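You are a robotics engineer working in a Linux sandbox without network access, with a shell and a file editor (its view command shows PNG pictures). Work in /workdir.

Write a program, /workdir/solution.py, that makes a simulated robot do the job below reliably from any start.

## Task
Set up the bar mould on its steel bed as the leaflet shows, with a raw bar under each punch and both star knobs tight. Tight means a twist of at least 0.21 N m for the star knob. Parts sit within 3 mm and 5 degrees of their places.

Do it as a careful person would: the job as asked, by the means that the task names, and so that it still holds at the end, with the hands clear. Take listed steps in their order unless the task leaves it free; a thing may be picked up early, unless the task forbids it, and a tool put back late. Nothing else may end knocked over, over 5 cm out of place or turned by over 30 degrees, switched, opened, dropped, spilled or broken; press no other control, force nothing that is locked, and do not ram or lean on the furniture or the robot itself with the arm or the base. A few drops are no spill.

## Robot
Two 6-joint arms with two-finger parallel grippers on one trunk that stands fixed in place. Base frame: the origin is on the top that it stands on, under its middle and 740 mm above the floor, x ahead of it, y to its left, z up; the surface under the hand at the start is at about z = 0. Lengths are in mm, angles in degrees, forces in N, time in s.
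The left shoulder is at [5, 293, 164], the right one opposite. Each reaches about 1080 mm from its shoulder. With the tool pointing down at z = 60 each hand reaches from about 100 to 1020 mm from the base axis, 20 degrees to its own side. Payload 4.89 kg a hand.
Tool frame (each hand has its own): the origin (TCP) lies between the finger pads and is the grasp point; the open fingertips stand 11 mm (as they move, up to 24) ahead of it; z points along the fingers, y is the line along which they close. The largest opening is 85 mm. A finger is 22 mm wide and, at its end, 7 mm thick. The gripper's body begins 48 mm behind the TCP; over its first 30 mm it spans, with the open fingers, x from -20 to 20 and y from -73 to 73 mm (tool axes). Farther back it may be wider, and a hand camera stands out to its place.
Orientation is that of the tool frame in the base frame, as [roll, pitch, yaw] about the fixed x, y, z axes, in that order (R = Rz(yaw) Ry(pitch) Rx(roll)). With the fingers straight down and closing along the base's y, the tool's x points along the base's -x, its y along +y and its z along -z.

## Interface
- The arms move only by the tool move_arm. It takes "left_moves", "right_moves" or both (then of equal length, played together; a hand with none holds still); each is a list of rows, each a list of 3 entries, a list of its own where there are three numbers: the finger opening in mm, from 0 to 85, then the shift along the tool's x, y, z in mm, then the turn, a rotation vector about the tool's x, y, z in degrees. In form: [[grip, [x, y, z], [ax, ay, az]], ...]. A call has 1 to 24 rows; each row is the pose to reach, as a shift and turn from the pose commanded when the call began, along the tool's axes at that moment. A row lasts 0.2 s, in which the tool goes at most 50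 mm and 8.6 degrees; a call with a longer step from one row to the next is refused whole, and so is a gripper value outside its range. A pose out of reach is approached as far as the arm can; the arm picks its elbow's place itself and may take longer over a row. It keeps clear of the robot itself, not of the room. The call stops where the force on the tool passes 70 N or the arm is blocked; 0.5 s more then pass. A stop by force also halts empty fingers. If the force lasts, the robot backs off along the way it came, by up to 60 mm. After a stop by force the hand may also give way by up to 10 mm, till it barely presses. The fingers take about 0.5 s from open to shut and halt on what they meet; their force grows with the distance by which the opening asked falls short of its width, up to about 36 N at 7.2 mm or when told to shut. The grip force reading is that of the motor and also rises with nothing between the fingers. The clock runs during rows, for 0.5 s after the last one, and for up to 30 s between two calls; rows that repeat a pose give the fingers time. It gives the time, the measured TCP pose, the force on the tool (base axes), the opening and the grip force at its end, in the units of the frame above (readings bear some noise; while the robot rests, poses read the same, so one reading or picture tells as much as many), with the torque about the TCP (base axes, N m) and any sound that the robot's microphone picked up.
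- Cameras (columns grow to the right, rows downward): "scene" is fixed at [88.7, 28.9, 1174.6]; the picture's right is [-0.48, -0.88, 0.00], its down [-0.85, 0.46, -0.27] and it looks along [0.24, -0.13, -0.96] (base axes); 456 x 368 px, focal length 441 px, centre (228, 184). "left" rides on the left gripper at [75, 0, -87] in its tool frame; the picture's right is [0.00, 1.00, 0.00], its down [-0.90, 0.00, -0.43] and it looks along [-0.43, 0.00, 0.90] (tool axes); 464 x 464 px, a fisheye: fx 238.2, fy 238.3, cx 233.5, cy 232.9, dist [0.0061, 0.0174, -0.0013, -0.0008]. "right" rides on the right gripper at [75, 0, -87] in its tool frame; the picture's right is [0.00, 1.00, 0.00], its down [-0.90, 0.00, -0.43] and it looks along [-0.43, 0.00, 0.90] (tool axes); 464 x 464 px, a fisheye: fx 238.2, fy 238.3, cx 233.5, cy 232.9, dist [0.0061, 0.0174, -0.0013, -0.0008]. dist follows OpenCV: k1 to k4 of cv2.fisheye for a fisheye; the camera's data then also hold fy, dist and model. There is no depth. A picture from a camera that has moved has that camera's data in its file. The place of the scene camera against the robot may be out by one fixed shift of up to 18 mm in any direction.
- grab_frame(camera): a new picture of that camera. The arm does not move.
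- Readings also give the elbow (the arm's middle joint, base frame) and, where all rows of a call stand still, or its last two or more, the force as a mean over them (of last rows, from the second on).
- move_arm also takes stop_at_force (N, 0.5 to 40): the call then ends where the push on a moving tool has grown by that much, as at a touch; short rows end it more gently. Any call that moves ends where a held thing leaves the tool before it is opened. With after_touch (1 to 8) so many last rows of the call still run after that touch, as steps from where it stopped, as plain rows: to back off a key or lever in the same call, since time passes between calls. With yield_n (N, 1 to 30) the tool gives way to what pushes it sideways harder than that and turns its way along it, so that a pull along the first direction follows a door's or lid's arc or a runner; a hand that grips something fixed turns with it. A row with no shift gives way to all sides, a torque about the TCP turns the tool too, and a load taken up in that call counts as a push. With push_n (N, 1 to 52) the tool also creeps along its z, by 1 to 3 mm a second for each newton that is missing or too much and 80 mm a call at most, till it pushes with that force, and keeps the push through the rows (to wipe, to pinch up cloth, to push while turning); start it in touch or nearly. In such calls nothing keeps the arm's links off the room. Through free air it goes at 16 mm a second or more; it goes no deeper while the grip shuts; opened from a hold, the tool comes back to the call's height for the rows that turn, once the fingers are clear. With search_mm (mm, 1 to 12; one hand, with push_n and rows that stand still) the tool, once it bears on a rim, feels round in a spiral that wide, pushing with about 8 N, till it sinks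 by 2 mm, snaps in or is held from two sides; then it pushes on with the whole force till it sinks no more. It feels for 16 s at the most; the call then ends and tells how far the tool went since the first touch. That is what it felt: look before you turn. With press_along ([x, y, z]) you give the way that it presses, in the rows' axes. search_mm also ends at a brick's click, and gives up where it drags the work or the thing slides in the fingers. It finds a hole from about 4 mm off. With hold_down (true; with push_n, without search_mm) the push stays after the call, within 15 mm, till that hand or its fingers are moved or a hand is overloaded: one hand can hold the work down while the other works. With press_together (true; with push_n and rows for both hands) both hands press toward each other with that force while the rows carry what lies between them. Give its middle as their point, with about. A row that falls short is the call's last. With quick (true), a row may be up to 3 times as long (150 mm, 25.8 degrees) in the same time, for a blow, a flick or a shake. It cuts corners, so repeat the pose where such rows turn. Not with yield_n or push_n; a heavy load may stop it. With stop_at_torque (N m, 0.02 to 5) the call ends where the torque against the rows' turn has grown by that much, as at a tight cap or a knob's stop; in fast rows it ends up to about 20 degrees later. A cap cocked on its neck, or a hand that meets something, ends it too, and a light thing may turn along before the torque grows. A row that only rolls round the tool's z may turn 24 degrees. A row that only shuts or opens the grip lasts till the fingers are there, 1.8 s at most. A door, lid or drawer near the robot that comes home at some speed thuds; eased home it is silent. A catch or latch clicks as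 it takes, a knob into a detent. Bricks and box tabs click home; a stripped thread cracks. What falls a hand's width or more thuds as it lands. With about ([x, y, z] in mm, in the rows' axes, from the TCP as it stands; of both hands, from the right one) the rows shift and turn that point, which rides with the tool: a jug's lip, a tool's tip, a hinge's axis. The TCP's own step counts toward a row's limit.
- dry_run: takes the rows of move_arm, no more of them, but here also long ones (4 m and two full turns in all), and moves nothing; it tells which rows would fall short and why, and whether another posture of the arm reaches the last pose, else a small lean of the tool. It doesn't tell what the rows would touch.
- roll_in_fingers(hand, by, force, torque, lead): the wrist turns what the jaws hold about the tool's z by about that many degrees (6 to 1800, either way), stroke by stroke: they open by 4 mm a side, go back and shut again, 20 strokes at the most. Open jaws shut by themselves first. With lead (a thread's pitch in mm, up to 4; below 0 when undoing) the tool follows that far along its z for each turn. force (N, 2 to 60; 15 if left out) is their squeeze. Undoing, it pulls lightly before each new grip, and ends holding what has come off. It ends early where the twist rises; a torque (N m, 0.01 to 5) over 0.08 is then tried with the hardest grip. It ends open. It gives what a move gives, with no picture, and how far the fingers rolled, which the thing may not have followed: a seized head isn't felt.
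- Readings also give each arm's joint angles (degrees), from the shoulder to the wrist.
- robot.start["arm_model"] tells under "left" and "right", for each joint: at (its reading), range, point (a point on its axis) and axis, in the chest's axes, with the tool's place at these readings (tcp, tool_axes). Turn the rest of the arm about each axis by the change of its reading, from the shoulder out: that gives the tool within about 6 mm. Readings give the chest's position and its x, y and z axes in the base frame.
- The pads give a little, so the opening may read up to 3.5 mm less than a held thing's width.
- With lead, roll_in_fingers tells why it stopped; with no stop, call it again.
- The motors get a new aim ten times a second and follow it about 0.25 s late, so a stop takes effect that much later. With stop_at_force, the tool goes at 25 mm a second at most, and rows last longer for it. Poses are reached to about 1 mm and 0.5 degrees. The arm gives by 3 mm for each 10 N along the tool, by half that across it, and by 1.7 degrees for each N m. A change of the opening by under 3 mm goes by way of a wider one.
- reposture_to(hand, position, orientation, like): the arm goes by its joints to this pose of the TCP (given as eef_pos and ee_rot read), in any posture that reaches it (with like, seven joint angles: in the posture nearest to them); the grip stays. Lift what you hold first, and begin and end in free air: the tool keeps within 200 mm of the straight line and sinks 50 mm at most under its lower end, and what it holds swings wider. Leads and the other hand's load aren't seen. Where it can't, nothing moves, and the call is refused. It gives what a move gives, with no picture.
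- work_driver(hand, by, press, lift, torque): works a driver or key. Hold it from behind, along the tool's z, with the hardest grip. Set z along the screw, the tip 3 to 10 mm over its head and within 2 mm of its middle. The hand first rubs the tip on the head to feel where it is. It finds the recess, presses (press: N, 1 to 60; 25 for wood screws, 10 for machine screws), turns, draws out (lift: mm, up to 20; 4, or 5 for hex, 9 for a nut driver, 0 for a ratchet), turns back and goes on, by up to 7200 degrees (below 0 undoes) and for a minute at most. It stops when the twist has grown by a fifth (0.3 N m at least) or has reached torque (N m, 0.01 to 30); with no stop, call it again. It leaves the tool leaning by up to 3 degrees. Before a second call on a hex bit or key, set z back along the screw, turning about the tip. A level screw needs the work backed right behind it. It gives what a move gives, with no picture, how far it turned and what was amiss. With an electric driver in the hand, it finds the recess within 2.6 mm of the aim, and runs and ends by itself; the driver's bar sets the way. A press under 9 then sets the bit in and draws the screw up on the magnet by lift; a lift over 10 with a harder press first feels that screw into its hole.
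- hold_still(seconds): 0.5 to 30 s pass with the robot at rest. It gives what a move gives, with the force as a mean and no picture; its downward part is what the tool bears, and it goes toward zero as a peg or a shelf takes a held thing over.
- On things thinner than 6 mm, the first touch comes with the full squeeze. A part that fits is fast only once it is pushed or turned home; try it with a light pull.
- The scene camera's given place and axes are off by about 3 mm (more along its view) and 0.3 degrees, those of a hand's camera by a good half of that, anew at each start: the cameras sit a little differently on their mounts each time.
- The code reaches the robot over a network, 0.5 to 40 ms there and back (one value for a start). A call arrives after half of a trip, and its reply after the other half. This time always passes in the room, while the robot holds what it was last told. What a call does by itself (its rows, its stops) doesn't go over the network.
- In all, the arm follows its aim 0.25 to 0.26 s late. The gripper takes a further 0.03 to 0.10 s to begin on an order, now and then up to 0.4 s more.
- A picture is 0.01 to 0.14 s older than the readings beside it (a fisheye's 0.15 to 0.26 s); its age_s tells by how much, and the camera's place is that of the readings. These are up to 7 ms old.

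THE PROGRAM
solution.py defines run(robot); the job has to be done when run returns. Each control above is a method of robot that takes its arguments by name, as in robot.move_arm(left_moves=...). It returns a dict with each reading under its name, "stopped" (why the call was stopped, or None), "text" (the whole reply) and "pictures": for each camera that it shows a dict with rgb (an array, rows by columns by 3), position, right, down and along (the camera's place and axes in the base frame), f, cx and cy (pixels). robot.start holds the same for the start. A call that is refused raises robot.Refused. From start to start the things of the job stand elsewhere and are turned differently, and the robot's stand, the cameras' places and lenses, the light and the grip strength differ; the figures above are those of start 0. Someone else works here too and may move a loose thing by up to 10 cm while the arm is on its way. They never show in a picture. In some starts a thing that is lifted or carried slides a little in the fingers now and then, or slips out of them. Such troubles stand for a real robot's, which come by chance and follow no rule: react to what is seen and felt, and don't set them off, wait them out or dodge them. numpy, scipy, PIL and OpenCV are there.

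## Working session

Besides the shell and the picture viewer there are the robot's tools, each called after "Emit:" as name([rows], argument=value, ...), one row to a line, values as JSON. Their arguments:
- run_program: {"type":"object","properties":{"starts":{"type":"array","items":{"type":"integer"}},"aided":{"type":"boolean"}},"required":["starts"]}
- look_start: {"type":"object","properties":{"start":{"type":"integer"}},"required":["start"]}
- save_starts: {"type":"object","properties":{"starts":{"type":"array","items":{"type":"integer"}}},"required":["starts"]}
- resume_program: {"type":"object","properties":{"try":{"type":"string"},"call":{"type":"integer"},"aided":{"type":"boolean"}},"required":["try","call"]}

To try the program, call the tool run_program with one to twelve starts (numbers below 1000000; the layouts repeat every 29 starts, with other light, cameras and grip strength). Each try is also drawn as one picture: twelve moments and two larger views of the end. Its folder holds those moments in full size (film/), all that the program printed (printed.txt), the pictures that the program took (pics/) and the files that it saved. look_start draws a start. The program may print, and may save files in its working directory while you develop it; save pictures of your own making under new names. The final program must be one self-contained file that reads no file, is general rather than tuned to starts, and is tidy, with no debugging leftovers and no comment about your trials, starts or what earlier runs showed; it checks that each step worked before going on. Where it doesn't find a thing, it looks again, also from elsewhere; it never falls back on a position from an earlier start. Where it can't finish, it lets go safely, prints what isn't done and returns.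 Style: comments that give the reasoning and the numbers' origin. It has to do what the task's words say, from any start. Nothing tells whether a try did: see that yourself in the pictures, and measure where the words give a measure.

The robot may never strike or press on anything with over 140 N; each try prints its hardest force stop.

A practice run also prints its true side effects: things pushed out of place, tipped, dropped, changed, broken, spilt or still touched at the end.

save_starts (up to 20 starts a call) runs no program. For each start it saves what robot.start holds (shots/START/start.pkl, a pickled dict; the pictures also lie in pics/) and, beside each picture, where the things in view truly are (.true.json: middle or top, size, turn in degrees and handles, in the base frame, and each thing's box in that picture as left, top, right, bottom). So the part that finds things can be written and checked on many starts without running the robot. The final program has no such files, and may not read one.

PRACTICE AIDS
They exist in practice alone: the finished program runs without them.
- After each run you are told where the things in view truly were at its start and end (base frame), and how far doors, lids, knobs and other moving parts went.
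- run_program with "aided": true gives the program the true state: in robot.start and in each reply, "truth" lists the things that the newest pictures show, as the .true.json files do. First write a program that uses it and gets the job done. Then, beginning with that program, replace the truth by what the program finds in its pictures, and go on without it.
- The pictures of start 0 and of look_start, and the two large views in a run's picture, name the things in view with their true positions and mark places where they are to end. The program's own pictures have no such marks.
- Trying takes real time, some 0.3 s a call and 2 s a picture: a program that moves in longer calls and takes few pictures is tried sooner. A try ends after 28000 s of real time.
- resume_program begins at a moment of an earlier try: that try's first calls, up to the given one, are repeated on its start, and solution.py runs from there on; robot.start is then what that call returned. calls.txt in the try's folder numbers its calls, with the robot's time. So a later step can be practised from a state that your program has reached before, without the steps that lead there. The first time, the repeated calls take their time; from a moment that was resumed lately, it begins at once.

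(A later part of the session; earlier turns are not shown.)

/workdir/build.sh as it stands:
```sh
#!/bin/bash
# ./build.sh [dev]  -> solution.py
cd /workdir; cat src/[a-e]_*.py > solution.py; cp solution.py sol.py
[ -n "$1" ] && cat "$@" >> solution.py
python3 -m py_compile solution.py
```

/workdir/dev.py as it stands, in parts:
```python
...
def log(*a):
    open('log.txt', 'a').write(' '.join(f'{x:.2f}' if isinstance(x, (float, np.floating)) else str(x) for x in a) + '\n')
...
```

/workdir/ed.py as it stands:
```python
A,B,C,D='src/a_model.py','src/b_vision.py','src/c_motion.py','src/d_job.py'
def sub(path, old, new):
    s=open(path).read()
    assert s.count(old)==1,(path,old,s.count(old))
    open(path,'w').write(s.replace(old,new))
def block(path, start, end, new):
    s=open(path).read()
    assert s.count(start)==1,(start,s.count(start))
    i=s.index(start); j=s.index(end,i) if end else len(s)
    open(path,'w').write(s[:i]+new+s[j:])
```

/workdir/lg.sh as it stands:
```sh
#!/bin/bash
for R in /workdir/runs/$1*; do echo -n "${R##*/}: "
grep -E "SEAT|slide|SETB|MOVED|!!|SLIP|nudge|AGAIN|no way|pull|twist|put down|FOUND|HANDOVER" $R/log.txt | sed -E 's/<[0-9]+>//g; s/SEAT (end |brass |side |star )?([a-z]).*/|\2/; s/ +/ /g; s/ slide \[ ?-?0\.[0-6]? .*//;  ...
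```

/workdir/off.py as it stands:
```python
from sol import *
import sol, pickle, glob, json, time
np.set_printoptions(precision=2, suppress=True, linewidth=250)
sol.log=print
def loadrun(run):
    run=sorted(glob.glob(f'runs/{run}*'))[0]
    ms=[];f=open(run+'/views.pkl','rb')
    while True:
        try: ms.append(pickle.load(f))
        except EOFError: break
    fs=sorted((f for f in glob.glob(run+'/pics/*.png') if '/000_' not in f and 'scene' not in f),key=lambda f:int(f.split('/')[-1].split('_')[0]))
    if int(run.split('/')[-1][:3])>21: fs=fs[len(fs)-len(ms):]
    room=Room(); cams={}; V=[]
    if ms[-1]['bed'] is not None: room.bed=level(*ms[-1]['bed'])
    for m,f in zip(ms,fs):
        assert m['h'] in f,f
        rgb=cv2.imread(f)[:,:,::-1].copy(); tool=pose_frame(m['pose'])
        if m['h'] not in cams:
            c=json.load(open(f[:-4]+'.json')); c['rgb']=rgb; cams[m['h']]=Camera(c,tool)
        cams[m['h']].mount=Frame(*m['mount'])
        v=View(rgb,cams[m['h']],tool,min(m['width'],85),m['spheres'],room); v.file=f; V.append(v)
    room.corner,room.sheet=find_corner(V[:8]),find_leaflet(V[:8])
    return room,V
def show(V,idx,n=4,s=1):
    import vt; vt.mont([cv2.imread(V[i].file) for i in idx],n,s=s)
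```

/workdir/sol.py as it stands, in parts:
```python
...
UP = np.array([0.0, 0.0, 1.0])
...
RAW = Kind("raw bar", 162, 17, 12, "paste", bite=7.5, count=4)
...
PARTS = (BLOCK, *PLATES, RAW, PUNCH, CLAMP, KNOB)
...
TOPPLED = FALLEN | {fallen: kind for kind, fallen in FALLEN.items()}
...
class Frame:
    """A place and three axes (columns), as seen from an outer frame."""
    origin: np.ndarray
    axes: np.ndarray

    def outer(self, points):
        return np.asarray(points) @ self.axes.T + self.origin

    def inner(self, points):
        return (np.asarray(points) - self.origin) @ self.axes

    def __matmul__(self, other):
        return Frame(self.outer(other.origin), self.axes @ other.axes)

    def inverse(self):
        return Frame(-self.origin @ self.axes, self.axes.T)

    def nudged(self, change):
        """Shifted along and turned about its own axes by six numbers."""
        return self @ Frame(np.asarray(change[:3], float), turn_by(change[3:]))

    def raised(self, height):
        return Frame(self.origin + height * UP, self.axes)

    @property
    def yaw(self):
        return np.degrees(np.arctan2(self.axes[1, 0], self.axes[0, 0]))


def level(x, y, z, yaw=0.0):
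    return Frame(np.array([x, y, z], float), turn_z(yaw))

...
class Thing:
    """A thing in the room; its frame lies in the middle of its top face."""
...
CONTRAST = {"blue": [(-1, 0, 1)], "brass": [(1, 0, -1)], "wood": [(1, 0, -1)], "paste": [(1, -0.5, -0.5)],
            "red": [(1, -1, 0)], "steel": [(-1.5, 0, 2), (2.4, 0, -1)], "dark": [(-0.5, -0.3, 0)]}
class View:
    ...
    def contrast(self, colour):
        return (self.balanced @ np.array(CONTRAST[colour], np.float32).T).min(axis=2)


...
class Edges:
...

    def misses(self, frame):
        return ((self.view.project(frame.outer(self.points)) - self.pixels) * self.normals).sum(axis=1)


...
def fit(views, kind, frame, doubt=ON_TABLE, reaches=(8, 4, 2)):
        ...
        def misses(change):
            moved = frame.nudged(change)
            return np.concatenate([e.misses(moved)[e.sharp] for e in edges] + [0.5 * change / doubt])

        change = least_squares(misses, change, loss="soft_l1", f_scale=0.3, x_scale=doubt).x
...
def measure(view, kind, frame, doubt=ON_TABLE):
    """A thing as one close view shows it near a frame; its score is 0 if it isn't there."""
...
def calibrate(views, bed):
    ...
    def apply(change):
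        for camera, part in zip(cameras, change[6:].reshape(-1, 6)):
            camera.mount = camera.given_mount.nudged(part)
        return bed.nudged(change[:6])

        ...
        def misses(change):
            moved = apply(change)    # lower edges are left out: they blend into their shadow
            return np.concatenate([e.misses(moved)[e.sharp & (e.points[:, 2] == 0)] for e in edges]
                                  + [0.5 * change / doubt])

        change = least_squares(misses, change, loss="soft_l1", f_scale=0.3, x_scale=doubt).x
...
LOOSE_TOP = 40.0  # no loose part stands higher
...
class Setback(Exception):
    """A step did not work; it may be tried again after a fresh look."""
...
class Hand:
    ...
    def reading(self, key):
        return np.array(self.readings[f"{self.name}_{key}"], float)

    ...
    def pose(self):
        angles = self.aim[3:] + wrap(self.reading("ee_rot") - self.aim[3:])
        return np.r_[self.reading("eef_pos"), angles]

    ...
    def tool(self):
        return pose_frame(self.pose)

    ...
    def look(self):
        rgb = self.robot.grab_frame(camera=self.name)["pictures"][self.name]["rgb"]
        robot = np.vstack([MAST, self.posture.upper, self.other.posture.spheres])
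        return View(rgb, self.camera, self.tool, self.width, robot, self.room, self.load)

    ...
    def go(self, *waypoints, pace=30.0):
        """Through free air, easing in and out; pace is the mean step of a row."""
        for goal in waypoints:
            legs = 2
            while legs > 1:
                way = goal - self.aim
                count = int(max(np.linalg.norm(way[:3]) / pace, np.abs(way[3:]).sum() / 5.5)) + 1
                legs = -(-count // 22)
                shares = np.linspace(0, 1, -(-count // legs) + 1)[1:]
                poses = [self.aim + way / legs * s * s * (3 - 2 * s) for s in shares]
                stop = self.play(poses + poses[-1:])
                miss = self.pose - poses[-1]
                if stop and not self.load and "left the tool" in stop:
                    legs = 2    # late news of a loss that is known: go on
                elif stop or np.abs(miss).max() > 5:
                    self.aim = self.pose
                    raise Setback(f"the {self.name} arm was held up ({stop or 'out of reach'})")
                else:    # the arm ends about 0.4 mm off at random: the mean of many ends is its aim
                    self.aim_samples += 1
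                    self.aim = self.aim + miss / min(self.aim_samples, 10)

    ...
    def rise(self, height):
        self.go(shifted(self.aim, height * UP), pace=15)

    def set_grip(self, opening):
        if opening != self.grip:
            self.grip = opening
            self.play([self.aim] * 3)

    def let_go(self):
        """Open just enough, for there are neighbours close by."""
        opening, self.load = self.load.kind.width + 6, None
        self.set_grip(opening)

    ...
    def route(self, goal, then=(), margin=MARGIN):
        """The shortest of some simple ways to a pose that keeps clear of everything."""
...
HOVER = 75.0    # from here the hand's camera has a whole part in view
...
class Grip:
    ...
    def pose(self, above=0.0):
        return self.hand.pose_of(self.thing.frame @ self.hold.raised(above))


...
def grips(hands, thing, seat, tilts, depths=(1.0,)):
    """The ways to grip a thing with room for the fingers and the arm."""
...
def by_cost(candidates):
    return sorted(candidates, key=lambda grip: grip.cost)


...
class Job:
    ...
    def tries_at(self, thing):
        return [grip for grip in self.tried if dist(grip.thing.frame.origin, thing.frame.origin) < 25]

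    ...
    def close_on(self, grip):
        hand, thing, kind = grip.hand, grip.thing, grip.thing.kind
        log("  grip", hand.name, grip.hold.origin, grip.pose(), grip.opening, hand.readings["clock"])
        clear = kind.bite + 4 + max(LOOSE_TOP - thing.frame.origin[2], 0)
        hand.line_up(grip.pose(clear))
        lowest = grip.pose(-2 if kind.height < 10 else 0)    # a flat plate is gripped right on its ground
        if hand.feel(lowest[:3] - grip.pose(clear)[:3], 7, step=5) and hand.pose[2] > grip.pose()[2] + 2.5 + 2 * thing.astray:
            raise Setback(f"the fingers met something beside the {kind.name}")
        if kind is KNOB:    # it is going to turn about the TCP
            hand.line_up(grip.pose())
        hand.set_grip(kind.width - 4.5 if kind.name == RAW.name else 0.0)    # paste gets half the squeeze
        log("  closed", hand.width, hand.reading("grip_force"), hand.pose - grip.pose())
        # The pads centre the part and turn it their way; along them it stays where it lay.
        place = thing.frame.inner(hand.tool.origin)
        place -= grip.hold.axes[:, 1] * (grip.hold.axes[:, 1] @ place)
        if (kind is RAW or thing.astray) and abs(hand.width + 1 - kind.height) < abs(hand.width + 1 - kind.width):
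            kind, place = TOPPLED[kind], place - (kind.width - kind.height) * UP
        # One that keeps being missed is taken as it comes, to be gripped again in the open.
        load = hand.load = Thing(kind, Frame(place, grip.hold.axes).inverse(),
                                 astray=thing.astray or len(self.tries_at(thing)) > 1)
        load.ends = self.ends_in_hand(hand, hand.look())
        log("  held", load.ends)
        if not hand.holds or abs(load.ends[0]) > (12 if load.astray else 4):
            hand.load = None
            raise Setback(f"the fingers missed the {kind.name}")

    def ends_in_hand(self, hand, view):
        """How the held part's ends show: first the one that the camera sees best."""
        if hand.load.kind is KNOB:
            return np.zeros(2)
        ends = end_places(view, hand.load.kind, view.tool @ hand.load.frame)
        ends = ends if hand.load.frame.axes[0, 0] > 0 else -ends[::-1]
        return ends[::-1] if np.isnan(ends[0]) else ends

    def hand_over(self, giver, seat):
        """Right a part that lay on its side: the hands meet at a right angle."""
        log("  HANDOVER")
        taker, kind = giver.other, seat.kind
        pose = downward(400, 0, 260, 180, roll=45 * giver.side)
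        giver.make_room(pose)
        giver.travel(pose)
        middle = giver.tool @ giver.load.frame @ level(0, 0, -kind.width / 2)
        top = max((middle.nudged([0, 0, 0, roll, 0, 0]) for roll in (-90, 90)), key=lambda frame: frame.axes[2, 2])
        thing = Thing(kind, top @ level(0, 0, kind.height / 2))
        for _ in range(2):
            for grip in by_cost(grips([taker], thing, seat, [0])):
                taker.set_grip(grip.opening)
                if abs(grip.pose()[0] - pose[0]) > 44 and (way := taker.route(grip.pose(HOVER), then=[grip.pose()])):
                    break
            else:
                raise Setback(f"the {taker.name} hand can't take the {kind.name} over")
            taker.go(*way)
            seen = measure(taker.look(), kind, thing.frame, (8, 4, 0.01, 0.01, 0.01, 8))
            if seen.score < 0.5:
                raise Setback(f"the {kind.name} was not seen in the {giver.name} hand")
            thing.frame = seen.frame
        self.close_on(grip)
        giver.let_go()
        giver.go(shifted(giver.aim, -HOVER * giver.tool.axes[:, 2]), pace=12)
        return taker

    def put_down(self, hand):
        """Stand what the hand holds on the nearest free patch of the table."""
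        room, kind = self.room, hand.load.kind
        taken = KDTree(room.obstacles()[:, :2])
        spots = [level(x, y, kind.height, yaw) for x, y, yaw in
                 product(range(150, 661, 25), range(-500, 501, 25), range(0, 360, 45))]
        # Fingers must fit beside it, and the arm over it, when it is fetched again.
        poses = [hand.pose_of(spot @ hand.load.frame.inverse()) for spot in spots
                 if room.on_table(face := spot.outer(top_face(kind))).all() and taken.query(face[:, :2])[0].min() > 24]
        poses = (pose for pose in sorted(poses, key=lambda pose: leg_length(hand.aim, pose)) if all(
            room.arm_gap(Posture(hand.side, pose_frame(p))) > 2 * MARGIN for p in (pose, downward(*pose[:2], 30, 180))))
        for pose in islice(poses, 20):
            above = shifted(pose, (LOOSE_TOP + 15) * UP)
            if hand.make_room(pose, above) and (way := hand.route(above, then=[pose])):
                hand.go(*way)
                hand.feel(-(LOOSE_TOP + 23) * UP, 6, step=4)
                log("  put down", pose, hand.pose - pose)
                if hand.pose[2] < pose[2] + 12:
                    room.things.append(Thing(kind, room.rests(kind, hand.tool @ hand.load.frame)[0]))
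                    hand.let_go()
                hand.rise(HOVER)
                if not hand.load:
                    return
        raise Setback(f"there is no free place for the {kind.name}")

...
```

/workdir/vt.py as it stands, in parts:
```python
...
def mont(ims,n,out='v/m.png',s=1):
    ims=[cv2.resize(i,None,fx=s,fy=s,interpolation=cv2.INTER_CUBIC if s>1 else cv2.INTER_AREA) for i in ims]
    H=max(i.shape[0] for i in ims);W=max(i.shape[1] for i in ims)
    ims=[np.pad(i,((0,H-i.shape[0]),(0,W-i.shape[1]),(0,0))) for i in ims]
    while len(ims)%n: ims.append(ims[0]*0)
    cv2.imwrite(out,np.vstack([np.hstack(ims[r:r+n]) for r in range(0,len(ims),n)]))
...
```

```bash
cd /workdir && f(){ sed -E 's/ +/ /g; s/(<[0-9]+>)+(<[0-9]+>)/\2/' runs/$1/log.txt; }; f 031_start16 | sed -n '/SLIP/,$p' | grep -vE "stock|stray|locate" | cut -c1-150 | head -24; echo; f 031_start14 | grep -A3 HANDOVER | cut -c1-150; echo;  f 031_start17 | grep -B22 "did not go in" | cut -c1-110 | grep -v lined; cat > sv.py <<'EOF'
from off import *
import sys,vt
ims=[]
for a in sys.argv[2:]:
    run,ns=a.split(':'); room,V=loadrun(run); ims+=[cv2.imread(V[int(n)].file) for n in ns.split(',')]
vt.mont(ims,int(sys.argv[1]),s=.8)
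EOF
```

```text
 SLIP forced [394. 120. 146.]
SETBACK forced drop
 fit 4 [348.41 177.35 22.42] [81.91 -1.87 85.56] 0.76
 fit 30 [334.14 178.09 21.09] [ 7.29 -1.98 85.57] 0.83
 FOUND 30 [334. 178. 21.] True
SEAT brass divider 256.60 202 37
<40> grip left [45. -0. 20.51] [340.15 222.02 42.98 172.71 1.98 265.57] 34 264.70
 closed 11.60 39.5 [ 0.95 -1.22 4.52 -0.71 0.22 0.43]
<41> held [-13.8 nan]
SETBACK the fingers missed the brass divider
SETBACK the left arm was held up (out of reach)
 fit 4 [307.53 180.94 15.91] [-84.63 -7.07 86.76] 0.76
 fit 30 [321.78 179.75 15.42] [-10.58 -7.06 86.8 ] 0.83
 FOUND 30 [322. 180. 15.] True
SEAT brass divider 393.50 308 60
<66> grip left [ 0. 0. 20.51] [317.88 177.49 35.43 169.42 -7.06 86.8 ] 48 402.60
 closed 11.60 39.8 [-2.28 0.31 3.77 -0.52 0.16 -0.1 ]
<67> held [-3. 6.2]
SETBACK the fingers missed the brass divider
SETBACK the left arm was held up (out of reach)
 fit 4 [311.13 182.05 16.08] [-83.57 -7.13 86.14] 0.75
 fit 30 [325.39 180.39 15.28] [-9.84 -7.04 86.17] 0.81
 FOUND 30 [325. 180. 15.] True
SEAT brass divider 533.40 417 86

 HANDOVER
<32> sight end block [341.15 29.48 253.29] 179.72 [1. 0.85 1. 0.98] 0.97 0.69
<33> sight end block [333.36 29.56 253.2 ] 179.64 [0. 0.7 0. 0.95] 0.93 0.53
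SETBACK the end block was not seen in the right hand
--
 HANDOVER
<56> sight end block [339.28 -25.01 253.57] 0.29 [1. 0.85 1. 1. ] 0.93 0.63
<57> sight end block [339.37 -25.11 253.46] 0.24 [1. 0.85 0.95 1. ] 0.92 0.60
 grip right [15. -0. 4.13] [354.38 -27.97 256.43 135.1 0.14 180.24] 36 382.00

 sight end block [157.46 319.32 24. ] 79.88 [1. 0. 1. 1.] 0.97 0.35
 grip right [-15. 0. 4.13] [156.74 302.14 34.13 180. -0. 260.58] 36 141.70
 closed 24.00 26.0 [ 1.06 -0.84 0.57 0.1 0. -0.08]
<22> held [2.2 nan]
<23> bed [ 0.27 0.26 -0. ] 0.04 [1. 0.99 1. 1. ]
<24> slide [ 0. nan] 24.00
 insert 11.74 True
 insert 12.94 True
 insert 14.84 True
 insert 12.24 True
 insert 14.74 True
 insert 11.44 True
 insert 13.54 True
 insert 13.74 True
SETBACK the end block did not go in
```

```bash
cd /workdir && ls sv.py && python3 sv.py 4 031_start16:40,41,66,67 031_start14:32,33 031_start17:21,22; grep -B3 "<22>  held" runs/031_start17/log.txt | head -1 | cut -c1-120;  grep "<21>" runs/031_start17/log.txt | cut -c1-120
```

```text
sv.py
  sight end block [157.46 319.32  24.  ] 79.88 [1. 0. 1. 1.] 0.97 0.35
<21>  sight end block [159.19 316.94  30.  ] 80.58 [0.65 1.   1.   1.  ] 0.97 0.75
```

View /workdir/v/m.png

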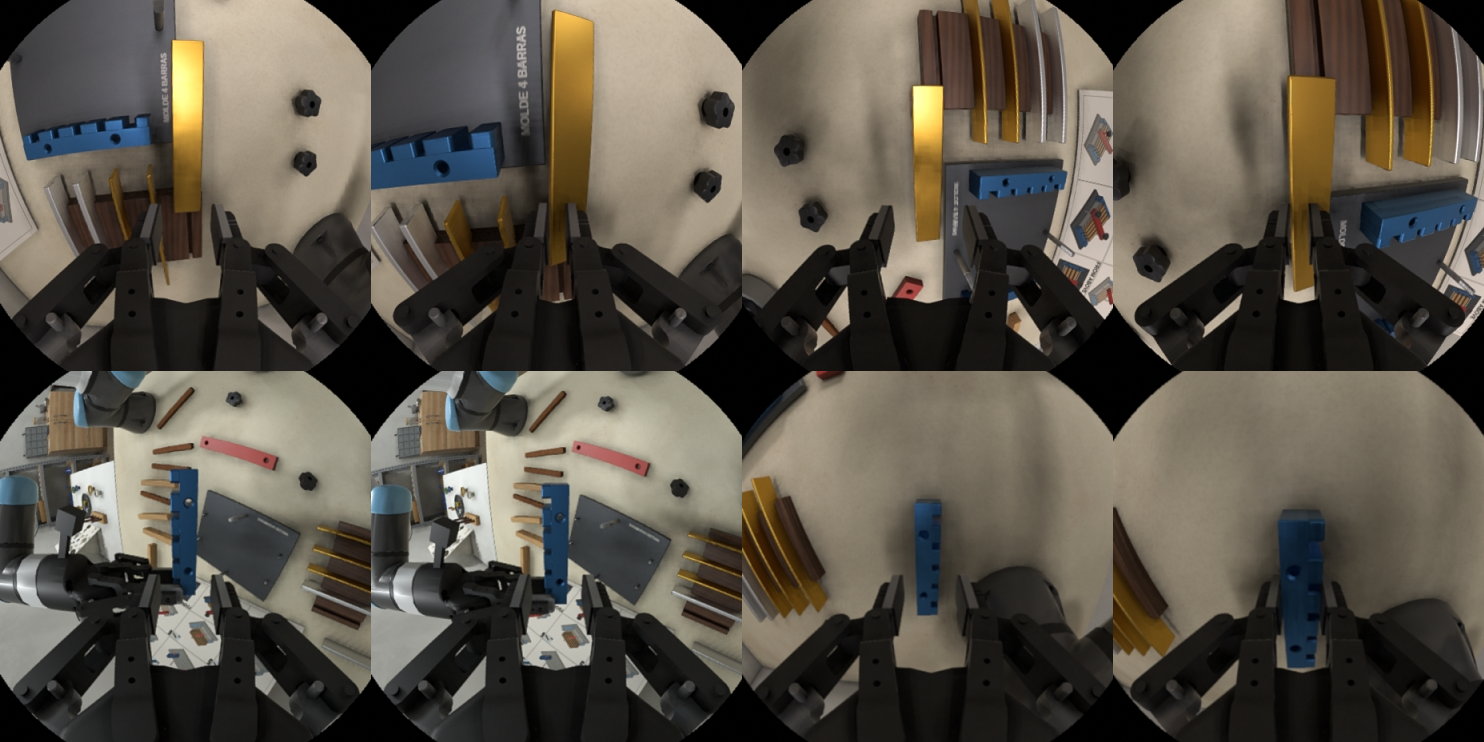

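```bash
cd /workdir && awk '$2>262 && $2<300' runs/031_start16/calls.txt | cut -c1-160 | head -20; grep -A6 "<41>" runs/031_start16/log.txt | cut -c1-300 | head -5; python3 - <<'EOF'
from off import *
room,V=loadrun('031_start16')
for n in (40,41,42): print(V[n].tool.origin, Rotation.from_matrix(V[n].tool.axes).as_euler('xyz',degrees=True))
EOF
```

```text
176 264.7 s move_arm
177 264.7 s grab_frame
178 265.0 s dry_run
179 267.1 s move_arm
180 268.9 s move_arm
181 270.2 s move_arm
182 270.2 s grab_frame
183 272.9 s move_arm
184 274.6 s move_arm
185 276.3 s move_arm
186 276.4 s dry_run
187 280.7 s move_arm
188 282.6 s move_arm
189 285.2 s move_arm
190 285.2 s grab_frame
191 287.5 s move_arm
192 287.5 s grab_frame
193 289.6 s move_arm
194 289.6 s grab_frame
195 291.8 s move_arm
<41>  held [-13.8   nan]
SETBACK the fingers missed the brass divider
SETBACK the left arm was held up (out of reach)
<42><43><44><45><46><47><48><49><50><51><52><53><54><55><56><57><58><59><60><61>stock brass divider [(379, 300, 37, 89, 0.62), (416, 299, 38, 89, 0.62), (322, 180, 4, 87, 0.6)]
stock side wall [(454, 298, 37, 89, 0.74), (492, 297, 37, 89, 0.68)]
[349.9 217.7 116.6] [172.7   2.2 -94.4]
[341.1 220.8  47.5] [172.    2.2 -94. ]
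[569.8 290.9 308.7] [180.   -0.2 180. ]
```

```bash
cd /workdir && python3 - <<'EOF'
from ed import *
sub(C,'''                elif stop or np.abs(miss).max() > 5:
                    self.aim = self.pose
                    raise Setback(f"the {self.name} arm was held up ({stop or 'out of reach'})")
''','''                elif stop or np.abs(miss).max() > 4:
                    self.aim, self.aim_samples = self.pose, 1
                    if stop or missed or np.linalg.norm(self.reading("force")) > 10:
                        raise Setback(f"the {self.name} arm was held up ({stop or 'short of its goal'})")
                    legs, missed = 2, True    # the arm had given way to a push, which shifted its aim
''')
sub(C,'''            legs = 2
            while legs > 1:''','''            legs, missed = 2, False
            while legs > 1:''')
sub(B,'''        return (self.balanced @ np.array(CONTRAST[colour], np.float32).T).min(axis=2)
''','''        contrast = (self.balanced @ np.array(CONTRAST[colour], np.float32).T).min(axis=2)
        return contrast if colour == "dark" else np.maximum(contrast, -0.05)    # opposite colours make no edges
''')
sub(B,'''            return np.concatenate([e.misses(moved)[e.sharp] for e in edges] + [0.5 * change / doubt])
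''','''            return np.concatenate([(e.trust * e.misses(moved))[e.sharp] for e in edges] + [0.5 * change / doubt])
''')
sub(B,'''    def misses(self, frame):
''','''    @property
    def trust(self):
        """Lower edges count less: they blend into their shadow."""
        return np.where(self.points[:, 2] < -3, 0.3, 1.0)

    def misses(self, frame):
''')
sub(B,'''            moved = apply(change)    # lower edges are left out: they blend into their shadow
            return np.concatenate([e.misses(moved)[e.sharp & (e.points[:, 2] == 0)] for e in edges]
                                  + [0.5 * change / doubt])
''','''            moved = apply(change)
            return np.concatenate([e.misses(moved)[e.sharp & (e.trust == 1)] for e in edges] + [0.5 * change / doubt])
''')
block(D,'''        if (kind is RAW or thing.astray) and abs''','''    def ends_in_hand''','''        # One that keeps being missed is taken as it comes, to be gripped again in the open.
        astray, fallen = thing.astray or len(self.tries_at(thing)) > 1, kind not in PARTS
        if thing.astray or fallen:    # off the ground it squares up between the pads, one way or the other
            hand.rise(12)
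        if (thing.astray or fallen or kind is RAW) and abs(hand.width + 1 - kind.height) < abs(hand.width + 1 - kind.width):
            kind, place, astray = TOPPLED[kind], place - (kind.width - kind.height) * UP, kind is not RAW
        load = hand.load = Thing(kind, Frame(place, grip.hold.axes).inverse(), astray=astray)
        load.ends = self.ends_in_hand(hand, hand.look())
        log("  held", load.ends, hand.width)
        if not hand.holds or (abs(load.ends[0]) > 4 and not astray):
            hand.load = None
            raise Setback(f"the fingers missed the {kind.name}")

''')
block(D,'''        for _ in range(2):
            for grip in by_cost(grips([taker]''','''        giver.let_go()''','''
        def reach():
            for grip in by_cost(grips([taker], thing, seat, [0])):
                if abs(grip.pose()[0] - pose[0]) > 44:    # the width of a gripper's links, and a little
                    taker.set_grip(grip.opening)
                    if way := taker.route(grip.pose(HOVER), then=[grip.pose()]):
                        taker.go(*way)
                        return grip
            raise Setback(f"the {taker.name} hand can't take the {kind.name} over")

        reach()
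        thing = measure(taker.look(), kind, thing.frame, (8, 4, 0.01, 0.01, 0.01, 8))
        if thing.score < 0.5:
            raise Setback(f"the {kind.name} was not seen in the {giver.name} hand")
        self.close_on(reach())
''')
sub(D,'''-(LOOSE_TOP + 23) * UP, 6, step=4)''','''-(LOOSE_TOP + 35) * UP, 6, step=4)''')
sub(D,'''hand.pose[2] < pose[2] + 12:''','''hand.pose[2] < pose[2] + 20:    # it may sit that much lower in the fingers''')
EOF
python3 mkdrop.py b 16:2@232,3,4 1:11,12,13,14 3:15,16,17 4:15@200,16@60,17@230 25:2@120,3@290,5@300 27:0@250,1@120,2@170 5:16@150,17@300 7:9@300,10@330,13@330,14@300 && ./build.sh dev.py drop.py
```

```text
{(523, 204, 633, -267): {2: 232, 3: 317, 4: 98}, (596, 99, 581, -406): {11: 69, 12: 303, 13: 289, 14: 178}, (550, 109, 534, -453): {15: 59, 16: 256, 17: 215}, (552, 234, 517, -218): {15: 200, 16: 60, 17: 230}, (475, 298, 567, -199): {2: 120, 3: 290, 5: 300}, (466, 90, 556, -524): {0: 250, 1: 120, 2: 170}, (548, 123, 676, -349): {16: 150, 17: 300}, (524, 200, 673, -312): {9: 300, 10: 330, 13: 330, 14: 300}}
```

Emit:
run_program(starts=[1,3,4,5,7,16,25,27])

```text
start 1: the program ran to its end; ended at 1066 s after 806 calls; force stops 0; side effects: none; picture: runs/032_start1/film.png
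truly, at the start (base frame, mm): steel mould bed middle [448.0, -49.0, 41.0], turned -87.0 degrees; slotted end block middle [299.0, -77.0, 15.0], turned -15.0 degrees; slotted end block middle [227.0, 257.0, 15.0], turned -100.0 degrees; brass divider middle [355.0, 217.0, 23.0], turned -86.0 degrees; brass divider middle [393.0, 220.0, 23.0], turned -86.0 degrees; brass divider middle [431.0, 223.0, 23.0], turned -86.0 degrees; thick side wall middle [469.0, 225.0, 23.0], turned -86.0 degrees; thick side wall middle [506.0, 228.0, 23.0], turned -86.0 degrees; raw paste bar middle [201.0, -297.0, 6.0], turned 93.0 degrees; wooden punch middle [389.0, -272.0, 16.0], turned 108.0 degrees; raw paste bar middle [252.0, -314.0, 6.0], turned -98.0 degrees; wooden punch middle [482.0, -302.0, 16.0], turned -80.0 degrees; raw paste bar middle [321.0, -316.0, 6.0], turned -90.0 degrees; wooden punch middle [643.0, -377.0, 16.0], turned -85.0 degrees; wooden punch middle [538.0, -301.0, 16.0], turned -86.0 degrees; star knob middle [203.0, 151.0, 11.0], turned -83.0 degrees
truly, at the end (base frame, mm): steel mould bed middle [448.0, -49.0, 41.0], turned -87.0 degrees; slotted end block middle [452.0, -144.0, 29.0], turned -88.0 degrees; slotted end block middle [443.0, 46.0, 29.0], turned 92.0 degrees; brass divider middle [425.0, -51.0, 29.0], turned -87.0 degrees; brass divider middle [470.0, -49.0, 29.0], turned -87.0 degrees; brass divider middle [448.0, -49.0, 29.0], turned -87.0 degrees; thick side wall middle [400.0, -51.0, 29.0], turned -87.0 degrees; thick side wall middle [495.0, -48.0, 29.0], turned -87.0 degrees; wooden punch middle [413.0, -51.0, 42.0], turned 93.0 degrees; wooden punch middle [436.0, -50.0, 42.0], turned -87.0 degrees; wooden punch middle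 [459.0, -49.0, 42.0], turned -87.0 degrees; raw paste bar middle [437.0, -50.0, 20.0], turned -87.0 degrees; wooden punch middle [481.0, -48.0, 42.0], turned -87.0 degrees; red clamp bar middle [109.0, 4.0, 7.0], turned 8.0 degrees; star knob middle [203.0, 151.0, 11.0], turned -83.0 degrees; star knob middle [197.0, -15.0, 11.0], turned 80.0 degrees
Setback: forced drop
Setback: forced drop
Setback: forced drop
Setback: forced drop

start 3: the program ran to its end; ended at 1344 s after 994 calls; force stops 0; side effects: none; picture: runs/032_start3/film.png
truly, at the start (base frame, mm): steel mould bed middle [384.0, -61.0, 41.0], turned -91.0 degrees; slotted end block middle [116.0, 124.0, 15.0], turned 163.0 degrees; slotted end block middle [302.0, 139.0, 15.0], turned 175.0 degrees; brass divider middle [365.0, 264.0, 23.0], turned -96.0 degrees; brass divider middle [402.0, 260.0, 23.0], turned -96.0 degrees; brass divider middle [440.0, 256.0, 23.0], turned -96.0 degrees; thick side wall middle [478.0, 252.0, 23.0], turned -96.0 degrees; thick side wall middle [516.0, 248.0, 23.0], turned -96.0 degrees; raw paste bar middle [208.0, -314.0, 6.0], turned -85.0 degrees; wooden punch middle [302.0, -426.0, 16.0], turned -91.0 degrees; raw paste bar middle [78.0, -279.0, 6.0], turned -76.0 degrees; wooden punch middle [422.0, -343.0, 16.0], turned -113.0 degrees; raw paste bar middle [162.0, -327.0, 6.0], turned 95.0 degrees; wooden punch middle [504.0, -312.0, 16.0], turned -89.0 degrees; raw paste bar middle [259.0, -262.0, 6.0], turned -89.0 degrees; wooden punch middle [588.0, -320.0, 16.0], turned -61.0 degrees
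truly, at the end (base frame, mm): steel mould bed middle [383.0, -61.0, 41.0], turned -91.0 degrees; slotted end block middle [381.0, -156.0, 29.0], turned -91.0 degrees; slotted end block middle [386.0, 34.0, 29.0], turned 88.0 degrees; brass divider middle [406.0, -61.0, 29.0], turned -92.0 degrees; brass divider middle [384.0, -61.0, 29.0], turned -92.0 degrees; brass divider middle [361.0, -60.0, 29.0], turned -92.0 degrees; thick side wall middle [336.0, -59.0, 29.0], turned -92.0 degrees; thick side wall middle [431.0, -62.0, 29.0], turned -92.0 degrees; wooden punch middle [395.0, -61.0, 42.0], turned -92.0 degrees; wooden punch middle [418.0, -62.0, 42.0], turned -92.0 degrees; wooden punch middle [372.0, -61.0, 42.0], turned -92.0 degrees; wooden punch middle [349.0, -60.0, 42.0], turned -91.0 degrees; red clamp bar middle [384.0, -61.0, 65.0], turned 88.0 degrees; star knob middle [308.0, -59.0, 82.0], turned 38.0 degrees; star knob middle [458.0, -63.0, 82.0], turned -57.0 degrees
Setback: the raw bar slid in the fingers
Setback: forced drop
Setback: forced drop
Setback: forced drop
The mould is set up and both knobs are tight.

start 4: the program ran to its end; ended at 1543 s after 1162 calls; force stops 0; side effects: none; picture: runs/032_start4/film.png
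truly, at the start (base frame, mm): steel mould bed middle [423.0, 65.0, 41.0], turned 81.0 degrees; slotted end block middle [126.0, 247.0, 15.0], turned -18.0 degrees; slotted end block middle [109.0, -38.0, 15.0], turned 176.0 degrees; brass divider middle [330.0, 362.0, 23.0], turned -101.0 degrees; brass divider middle [368.0, 355.0, 23.0], turned -101.0 degrees; brass divider middle [405.0, 348.0, 23.0], turned -101.0 degrees; thick side wall middle [567.0, 366.0, 15.0], turned -100.0 degrees; thick side wall middle [480.0, 334.0, 23.0], turned -101.0 degrees; raw paste bar middle [91.0, -222.0, 6.0], turned 75.0 degrees; wooden punch middle [397.0, -237.0, 16.0], turned -97.0 degrees; raw paste bar middle [236.0, -183.0, 6.0], turned 76.0 degrees; wooden punch middle [456.0, -210.0, 16.0], turned -91.0 degrees; raw paste bar middle [296.0, -187.0, 6.0], turned -87.0 degrees; wooden punch middle [495.0, -216.0, 16.0], turned -92.0 degrees; raw paste bar middle [344.0, -165.0, 6.0], turned -91.0 degrees; wooden punch middle [534.0, -193.0, 16.0], turned -89.0 degrees
truly, at the end (base frame, mm): steel mould bed middle [423.0, 65.0, 41.0], turned 81.0 degrees; slotted end block middle [407.0, -29.0, 29.0], turned -99.0 degrees; slotted end block middle [438.0, 159.0, 29.0], turned 81.0 degrees; brass divider middle [401.0, 68.0, 29.0], turned -99.0 degrees; brass divider middle [445.0, 61.0, 29.0], turned -99.0 degrees; brass divider middle [423.0, 66.0, 29.0], turned -99.0 degrees; thick side wall middle [470.0, 58.0, 29.0], turned -99.0 degrees; thick side wall middle [376.0, 74.0, 29.0], turned -99.0 degrees; wooden punch middle [434.0, 63.0, 42.0], turned -99.0 degrees; wooden punch middle [411.0, 67.0, 42.0], turned -99.0 degrees; wooden punch middle [457.0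, 60.0, 42.0], turned -99.0 degrees; wooden punch middle [390.0, 70.0, 42.0], turned -99.0 degrees; red clamp bar middle [423.0, 65.0, 65.0], turned -99.0 degrees; star knob middle [349.0, 130.0, 25.0], turned -54.0 degrees; star knob middle [349.0, 77.0, 84.0], turned -40.0 degrees
Setback: the end block slipped out of the fingers
Setback: forced drop
Setback: forced drop
Setback: forced drop
Setback: no star knob was found within reach
Setback: no star knob was found within reach
Setback: no star knob was found within reach
Setback: no star knob was found within reach
Setback: no star knob was found within reach
Setback: no star knob was found within reach
Setback: no star knob was found within reach
Not done: fitting star knob
Not done: tightening the star knobs.

start 5: the program ran to its end; ended at 1115 s after 853 calls; force stops 0; side effects: none; picture: runs/032_start5/film.png
truly, at the start (base frame, mm): steel mould bed middle [431.0, 9.0, 41.0], turned -85.0 degrees; slotted end block middle [178.0, 254.0, 15.0], turned 165.0 degrees; slotted end block middle [266.0, 366.0, 15.0], turned 172.0 degrees; brass divider middle [353.0, 281.0, 23.0], turned -95.0 degrees; brass divider middle [391.0, 278.0, 23.0], turned -95.0 degrees; brass divider middle [429.0, 275.0, 23.0], turned -95.0 degrees; thick side wall middle [606.0, 333.0, 15.0], turned -83.0 degrees; thick side wall middle [504.0, 269.0, 23.0], turned -95.0 degrees; raw paste bar middle [205.0, -276.0, 6.0], turned -97.0 degrees; wooden punch middle [347.0, -220.0, 16.0], turned 86.0 degrees; raw paste bar middle [259.0, -262.0, 6.0], turned -93.0 degrees; wooden punch middle [416.0, -271.0, 16.0], turned -107.0 degrees; raw paste bar middle [299.0, -255.0, 6.0], turned -90.0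 degrees; wooden punch middle [477.0, -251.0, 16.0], turned -91.0 degrees; raw paste bar middle [91.0, -92.0, 6.0], turned 100.0 degrees; wooden punch middle [627.0, -328.0, 16.0], turned 161.0 degrees
truly, at the end (base frame, mm): steel mould bed middle [430.0, 9.0, 41.0], turned -85.0 degrees; slotted end block middle [422.0, 104.0, 29.0], turned 95.0 degrees; slotted end block middle [439.0, -86.0, 29.0], turned -85.0 degrees; brass divider middle [453.0, 11.0, 29.0], turned -85.0 degrees; brass divider middle [431.0, 9.0, 29.0], turned -85.0 degrees; brass divider middle [408.0, 7.0, 29.0], turned -85.0 degrees; thick side wall middle [478.0, 13.0, 29.0], turned -85.0 degrees; thick side wall middle [384.0, 5.0, 29.0], turned -85.0 degrees; wooden punch middle [419.0, 9.0, 42.0], turned 95.0 degrees; wooden punch middle [465.0, 13.0, 42.0], turned -85.0 degrees; wooden punch middle [442.0, 11.0, 42.0], turned -85.0 degrees; wooden punch middle [397.0, 6.0, 42.0], turned 95.0 degrees; red clamp bar middle [431.0, 9.0, 64.0], turned -85.0 degrees; star knob middle [356.0, 2.0, 83.0], turned 69.0 degrees; star knob middle [505.0, 15.0, 82.0], turned 36.0 degrees
Setback: forced drop
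Setback: forced drop
The mould is set up and both knobs are tight.

start 7: the program ran to its end; ended at 1278 s after 966 calls; force stops 0; side effects: none; picture: runs/032_start7/film.png
truly, at the start (base frame, mm): steel mould bed middle [437.0, 25.0, 41.0], turned -84.0 degrees; slotted end block middle [251.0, 239.0, 15.0], turned -91.0 degrees; slotted end block middle [250.0, 377.0, 15.0], turned -20.0 degrees; brass divider middle [364.0, 316.0, 23.0], turned -73.0 degrees; brass divider middle [400.0, 327.0, 23.0], turned -73.0 degrees; brass divider middle [437.0, 338.0, 23.0], turned -73.0 degrees; thick side wall middle [473.0, 349.0, 23.0], turned -73.0 degrees; thick side wall middle [565.0, 410.0, 15.0], turned -89.0 degrees; raw paste bar middle [216.0, -272.0, 6.0], turned -83.0 degrees; wooden punch middle [400.0, -251.0, 16.0], turned -90.0 degrees; raw paste bar middle [306.0, -200.0, 6.0], turned 94.0 degrees; wooden punch middle [449.0, -243.0, 16.0], turned -86.0 degrees; raw paste bar middle [122.0, -284.0, 6.0], turned 57.0 degrees; wooden punch middle [494.0, -331.0, 16.0], turned 92.0 degrees; raw paste bar middle [348.0, -203.0, 6.0], turned -92.0 degrees; wooden punch middle [539.0, -205.0, 16.0], turned -90.0 degrees
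truly, at the end (base frame, mm): steel mould bed middle [437.0, 25.0, 41.0], turned -84.0 degrees; slotted end block middle [427.0, 120.0, 29.0], turned 96.0 degrees; slotted end block middle [447.0, -69.0, 29.0], turned -84.0 degrees; brass divider middle [460.0, 27.0, 29.0], turned -84.0 degrees; brass divider middle [437.0, 25.0, 29.0], turned -84.0 degrees; brass divider middle [415.0, 24.0, 29.0], turned -84.0 degrees; thick side wall middle [390.0, 20.0, 29.0], turned -84.0 degrees; thick side wall middle [484.0, 30.0, 29.0], turned -84.0 degrees; wooden punch middle [471.0, 28.0, 42.0], turned -84.0 degrees; wooden punch middle [403.0, 22.0, 42.0], turned 96.0 degrees; wooden punch middle [448.0, 27.0, 42.0], turned 96.0 degrees; wooden punch middle [426.0, 24.0, 42.0], turned -84.0 degrees; red clamp bar middle [276.0, 33.0, 7.0], turned -8.0 degrees; star knob middle [124.0, 96.0, 11.0], turned 20.0 degrees; star knob middle [184.0, 98.0, 11.0], turned -104.0 degrees; leaflet middle [664.0, 45.0, 133.0], turned -90.0 degrees
Setback: forced drop
Setback: forced drop
Setback: the fingers met something beside the punch
Setback: forced drop
Setback: forced drop
Setback: the fingers met something beside the punch

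start 16: the program ran to its end; ended at 634 s after 424 calls; force stops 1, the hardest at 70 N; side effects: none; picture: runs/032_start16/film.png
truly, at the start (base frame, mm): steel mould bed middle [426.0, 70.0, 41.0], turned -93.0 degrees; slotted end block middle [272.0, 204.0, 15.0], turned -162.0 degrees; slotted end block middle [271.0, 419.0, 15.0], turned -179.0 degrees; brass divider middle [339.0, 301.0, 23.0], turned -91.0 degrees; brass divider middle [377.0, 300.0, 23.0], turned -91.0 degrees; brass divider middle [415.0, 299.0, 23.0], turned -91.0 degrees; thick side wall middle [453.0, 298.0, 23.0], turned -91.0 degrees; thick side wall middle [491.0, 297.0, 23.0], turned -91.0 degrees; raw paste bar middle [136.0, -261.0, 6.0], turned -33.0 degrees; wooden punch middle [398.0, -193.0, 16.0], turned -96.0 degrees; raw paste bar middle [114.0, -96.0, 6.0], turned 94.0 degrees; wooden punch middle [443.0, -205.0, 16.0], turned -90.0 degrees; raw paste bar middle [278.0, -260.0, 6.0], turned 111.0 degrees; wooden punch middle [504.0, -253.0, 16.0], turned 96.0 degrees; raw paste bar middle [352.0, -180.0, 6.0], turned -88.0 degrees; wooden punch middle [631.0, -203.0, 16.0], turned -11.0 degrees
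truly, at the end (base frame, mm): steel mould bed middle [426.0, 70.0, 41.0], turned -93.0 degrees; slotted end block middle [430.0, 165.0, 29.0], turned 87.0 degrees; slotted end block middle [421.0, -25.0, 29.0], turned -93.0 degrees; brass divider middle [426.0, 70.0, 29.0], turned -93.0 degrees; brass divider middle [403.0, 70.0, 29.0], turned -93.0 degrees; brass divider middle [448.0, 69.0, 29.0], turned -93.0 degrees; thick side wall middle [453.0, 298.0, 23.0], turned -92.0 degrees; thick side wall middle [491.0, 297.0, 23.0], turned -92.0 degrees; raw paste bar middle [136.0, -261.0, 6.0], turned -33.0 degrees; wooden punch middle [398.0, -193.0, 16.0], turned -96.0 degrees; raw paste bar middle [114.0, -96.0, 6.0], turned 94.0 degrees; wooden punch middle [443.0, -205.0, 16.0], turned -90.0 degrees; raw paste bar middle [278.0, -260.0, 6.0], turned 111.0 degrees; wooden punch middle [504.0, -253.0, 16.0], turned 96.0 degrees; raw paste bar middle [352.0, -180.0, 6.0], turned -88.0 degrees; wooden punch middle [631.0, -203.0, 16.0], turned -11.0 degrees
Setback: forced drop
Setback: forced drop
Setback: forced drop

start 25: the program ran to its end; ended at 1039 s after 721 calls; force stops 0; side effects: none; picture: runs/032_start25/film.png
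truly, at the start (base frame, mm): steel mould bed middle [368.0, 81.0, 41.0], turned -89.0 degrees; slotted end block middle [233.0, 246.0, 15.0], turned -180.0 degrees; slotted end block middle [180.0, 301.0, 15.0], turned -172.0 degrees; brass divider middle [353.0, 309.0, 23.0], turned -88.0 degrees; brass divider middle [391.0, 310.0, 23.0], turned -88.0 degrees; brass divider middle [429.0, 311.0, 23.0], turned -88.0 degrees; thick side wall middle [467.0, 313.0, 23.0], turned -88.0 degrees; thick side wall middle [620.0, 368.0, 15.0], turned 91.0 degrees; raw paste bar middle [123.0, -88.0, 6.0], turned 119.0 degrees; wooden punch middle [394.0, -186.0, 16.0], turned -90.0 degrees; raw paste bar middle [227.0, -143.0, 6.0], turned -67.0 degrees; wooden punch middle [454.0, -181.0, 16.0], turned -88.0 degrees; raw paste bar middle [189.0, -318.0, 6.0], turned -44.0 degrees; wooden punch middle [507.0, -227.0, 16.0], turned -85.0 degrees; raw paste bar middle [355.0, -138.0, 6.0], turned -91.0 degrees; wooden punch middle [608.0, -315.0, 16.0], turned -107.0 degrees
truly, at the end (base frame, mm): steel mould bed middle [368.0, 81.0, 41.0], turned -89.0 degrees; slotted end block middle [366.0, 176.0, 29.0], turned 90.0 degrees; slotted end block middle [369.0, -15.0, 29.0], turned -89.0 degrees; brass divider middle [345.0, 79.0, 29.0], turned 91.0 degrees; brass divider middle [390.0, 81.0, 29.0], turned -89.0 degrees; brass divider middle [368.0, 81.0, 29.0], turned -89.0 degrees; thick side wall middle [320.0, 81.0, 29.0], turned -89.0 degrees; thick side wall middle [415.0, 80.0, 29.0], turned 91.0 degrees; raw paste bar middle [123.0, -88.0, 6.0], turned 119.0 degrees; wooden punch middle [394.0, -186.0, 16.0], turned -90.0 degrees; raw paste bar middle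 [227.0, -143.0, 6.0], turned -67.0 degrees; wooden punch middle [454.0, -181.0, 16.0], turned -88.0 degrees; raw paste bar middle [189.0, -318.0, 6.0], turned -44.0 degrees; wooden punch middle [507.0, -227.0, 16.0], turned -85.0 degrees; raw paste bar middle [355.0, -138.0, 6.0], turned -91.0 degrees; wooden punch middle [608.0, -315.0, 16.0], turned -107.0 degrees
Setback: the end block slipped out of the fingers
Setback: forced drop
Setback: the brass divider slipped out of the fingers
Setback: forced drop
Setback: the brass divider slipped out of the fingers
Setback: forced drop

start 27: the program ran to its end; ended at 691 s after 468 calls; force stops 0; side effects: none; picture: runs/032_start27/film.png
truly, at the start (base frame, mm): steel mould bed middle [433.0, -52.0, 41.0], turned -106.0 degrees; slotted end block middle [99.0, 108.0, 15.0], turned 11.0 degrees; slotted end block middle [209.0, -78.0, 15.0], turned -20.0 degrees; brass divider middle [362.0, 207.0, 23.0], turned -76.0 degrees; brass divider middle [399.0, 216.0, 23.0], turned -76.0 degrees; brass divider middle [436.0, 225.0, 23.0], turned -76.0 degrees; thick side wall middle [473.0, 234.0, 23.0], turned -76.0 degrees; thick side wall middle [510.0, 244.0, 23.0], turned -76.0 degrees; raw paste bar middle [246.0, -342.0, 6.0], turned -100.0 degrees; wooden punch middle [379.0, -353.0, 16.0], turned 88.0 degrees; raw paste bar middle [135.0, -227.0, 6.0], turned 99.0 degrees; wooden punch middle [431.0, -395.0, 16.0], turned -100.0 degrees; raw paste bar middle [299.0, -305.0, 6.0], turned -90.0 degrees; wooden punch middle [494.0, -289.0, 16.0], turned -87.0 degrees; raw paste bar middle [338.0, -284.0, 6.0], turned -85.0 degrees; wooden punch middle [614.0, -391.0, 16.0],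 turned -136.0 degrees
truly, at the end (base frame, mm): steel mould bed middle [433.0, -52.0, 41.0], turned -106.0 degrees; slotted end block middle [407.0, -144.0, 29.0], turned -106.0 degrees; slotted end block middle [459.0, 39.0, 29.0], turned 74.0 degrees; brass divider middle [455.0, -58.0, 29.0], turned -106.0 degrees; brass divider middle [433.0, -52.0, 29.0], turned 74.0 degrees; brass divider middle [411.0, -46.0, 29.0], turned -106.0 degrees; thick side wall middle [473.0, 234.0, 23.0], turned -76.0 degrees; thick side wall middle [510.0, 243.0, 23.0], turned -76.0 degrees; raw paste bar middle [246.0, -342.0, 6.0], turned -100.0 degrees; wooden punch middle [379.0, -353.0, 16.0], turned 88.0 degrees; raw paste bar middle [135.0, -227.0, 6.0], turned 99.0 degrees; wooden punch middle [431.0, -395.0, 16.0], turned -100.0 degrees; raw paste bar middle [299.0, -305.0, 6.0], turned -90.0 degrees; wooden punch middle [494.0, -289.0, 16.0], turned -87.0 degrees; raw paste bar middle [338.0, -284.0, 6.0], turned -85.0 degrees; wooden punch middle [614.0, -391.0, 16.0], turned -136.0 degrees
Setback: forced drop
Setback: forced drop
Setback: forced drop
Setback: the fingers met something beside the brass divider
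```

```bash
cd /workdir && ./lg.sh 032 | sed -E "s/SETBACK forced drop//g; s/!! [0-9.]+ \['heard: thud'\]//g" | cut -c1-1200
```

```text
032_start1: |b|b|d|d|d|w 1.2|w|r|r|r 0.8|r|p SLIP forced [ 642. -361. 116.] FOUND 32 [ 673. -377. 17.] False|p HANDOVER|p SLIP forced [449. -38. 155.] FOUND 32 [425. -81. 61.] True|p putdown HANDOVER|p SLIP forced [466. -69. 151.] FOUND 18 [ 492. -114. 75.] True|p putdown|p SLIP forced [ 410. -155. 136.] FOUND 32 [ 404. -226. 18.] False|p HANDOVER|cSEAT QUIT 1065.80
032_start16: |b|b|d SLIP forced [394. 120. 147.] FOUND 30 [401. 175. 48.] True|d putdown HANDOVER|d SLIP forced [424. 39. 158.] FOUND 30 [441. 67. 47.] True|d putdown HANDOVER|d SLIP forced [383. 253. 128.] FOUND 4 [381. 281. 49.] True|d putdown|wSEAT QUIT 633.70
032_start25: |b 0.8|b SLIP 159 -> [355. -15. 81.] 1.80  ! end block slipped out of the fingers FOUND 24 [366. -3. 45.] False|b|d SLIP forced [358. 228. 133.] FOUND 4 [356. 264. 62.] True|d putdown SLIP 40 -> [251. 236. 114.] 2.20 stopped in row 8 ( ! brass divider slipped out of the fingers FOUND 30 [239. 250. 3.] False|d|d SLIP forced [371. 73. 155.] FOUND 4 [374. 90. 60.] True|d putdown SLIP 35 -> [239. 189. 106.] 2.10 stopped in row 8 ( ! brass divider slipped out of the fingers FOUND 30 [239. 250. 3.] False|d|d HANDOVER|w SLIP forced [468. 158. 142.] FOUND 8 [489. 211. 43.] True|w putdown|w|rSEAT QUIT 1039.20
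032_start27: |b SLIP forced [381. -73. 142.]  FOUND 24 [364. -62. 44.] False|b|b SLIP forced [145. 98. 116.] FOUND 24 [149. 89. 28.] False|b HANDOVER|d SLIP forced [409. 99. 136.] FOUND 4 [362. 208. 38.] True FOUND 30 [426. 131. 36.] True|d putdown HANDOVER|d ! fingers met something beside the brass divider FOUND 4 [350. 199. 49.] True|d putdown|d|wSEAT QUIT 691.00
032_start3: |b|b|d|d|d|w|w|r|r|r|r -5.8 ! raw bar slid in the fingers putdown|r|p|p|p|p|c SLIP forced [243. 40. 88.] FOUND 28 [245. 23. 14.] False|c|k SLIP forced [311. -55. 151.]|k p-6.2|k SLIP forced [287. 37. 139.]|k p-5.3|t t14 0.05 0.12 t14 0.14 0.30 t8 0.34 0.40 t4 0.43 0.43SEAT DONE 1343.90 1617
032_start4: |b SLIP 110 -> [217. -99. 112.] 3.80 stopped in row 14  ! end block slipped out of the fingers FOUND 24 [164. -72. 29.] False|b|b|d|d|d|w|w -1.|r|r|r|r|p|p -1.|p|p|c SLIP forced [377. 61. 137.] FOUND 28 [302. 48. 45.] True|c putdown|k SLIP forced [266. 209. 96.]|k p-6.5|k SLIP forced [405. 110. 156.]|kSETBACK no star knob was found within reach|kSETBACK no star knob was found within reach|kSETBACK no star knob was found within reach|kSETBACK no star knob was found within reach|kSETBACK no star knob was found within reach|kSETBACK no star knob was found within reach|kSETBACK no star knob was found within reachSEAT DONE 1543.40 1569
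032_start5: |b|b|d|d|d|w 1.4|w -1.2|r|r|r|r|p|p|p|p|c|k SLIP forced [331. 121. 135.]|k p-8.5|k SLIP forced [256. 83. 140.] |k p-9.9|t t14 0.05 0.08 t14 0.11 0.26 t14 0.26 0.37 t3 0.52 0.52 t1 0.41 0.41 t3 0.59 0.59SEAT DONE 1115.20 1307
032_start7: |b|b|d|d|d|w 1.2|w 1.4|r|r|r SLIP forced [359. -26. 141.]  FOUND 17 [ 297. -104. 10.] True|r putdown|r SLIP forced [ 329. -109. 140.] FOUND 17 [302. -93. 10.] True|r putdown|p ! fingers met something beside the punch FOUND 18 [ 431. -194. 32.] False|p|p|p SLIP forced [458. 72. 121.] FOUND 32 [449. 28. 89.] True|p putdown|p SLIP forced [415. 50. 155.] FOUND 18 [418. 44. 82.] True|p ! fingers met something beside the punch FOUND 18 [421. 56. 86.] True|p putdown|cSEAT QUIT 1277.60
```

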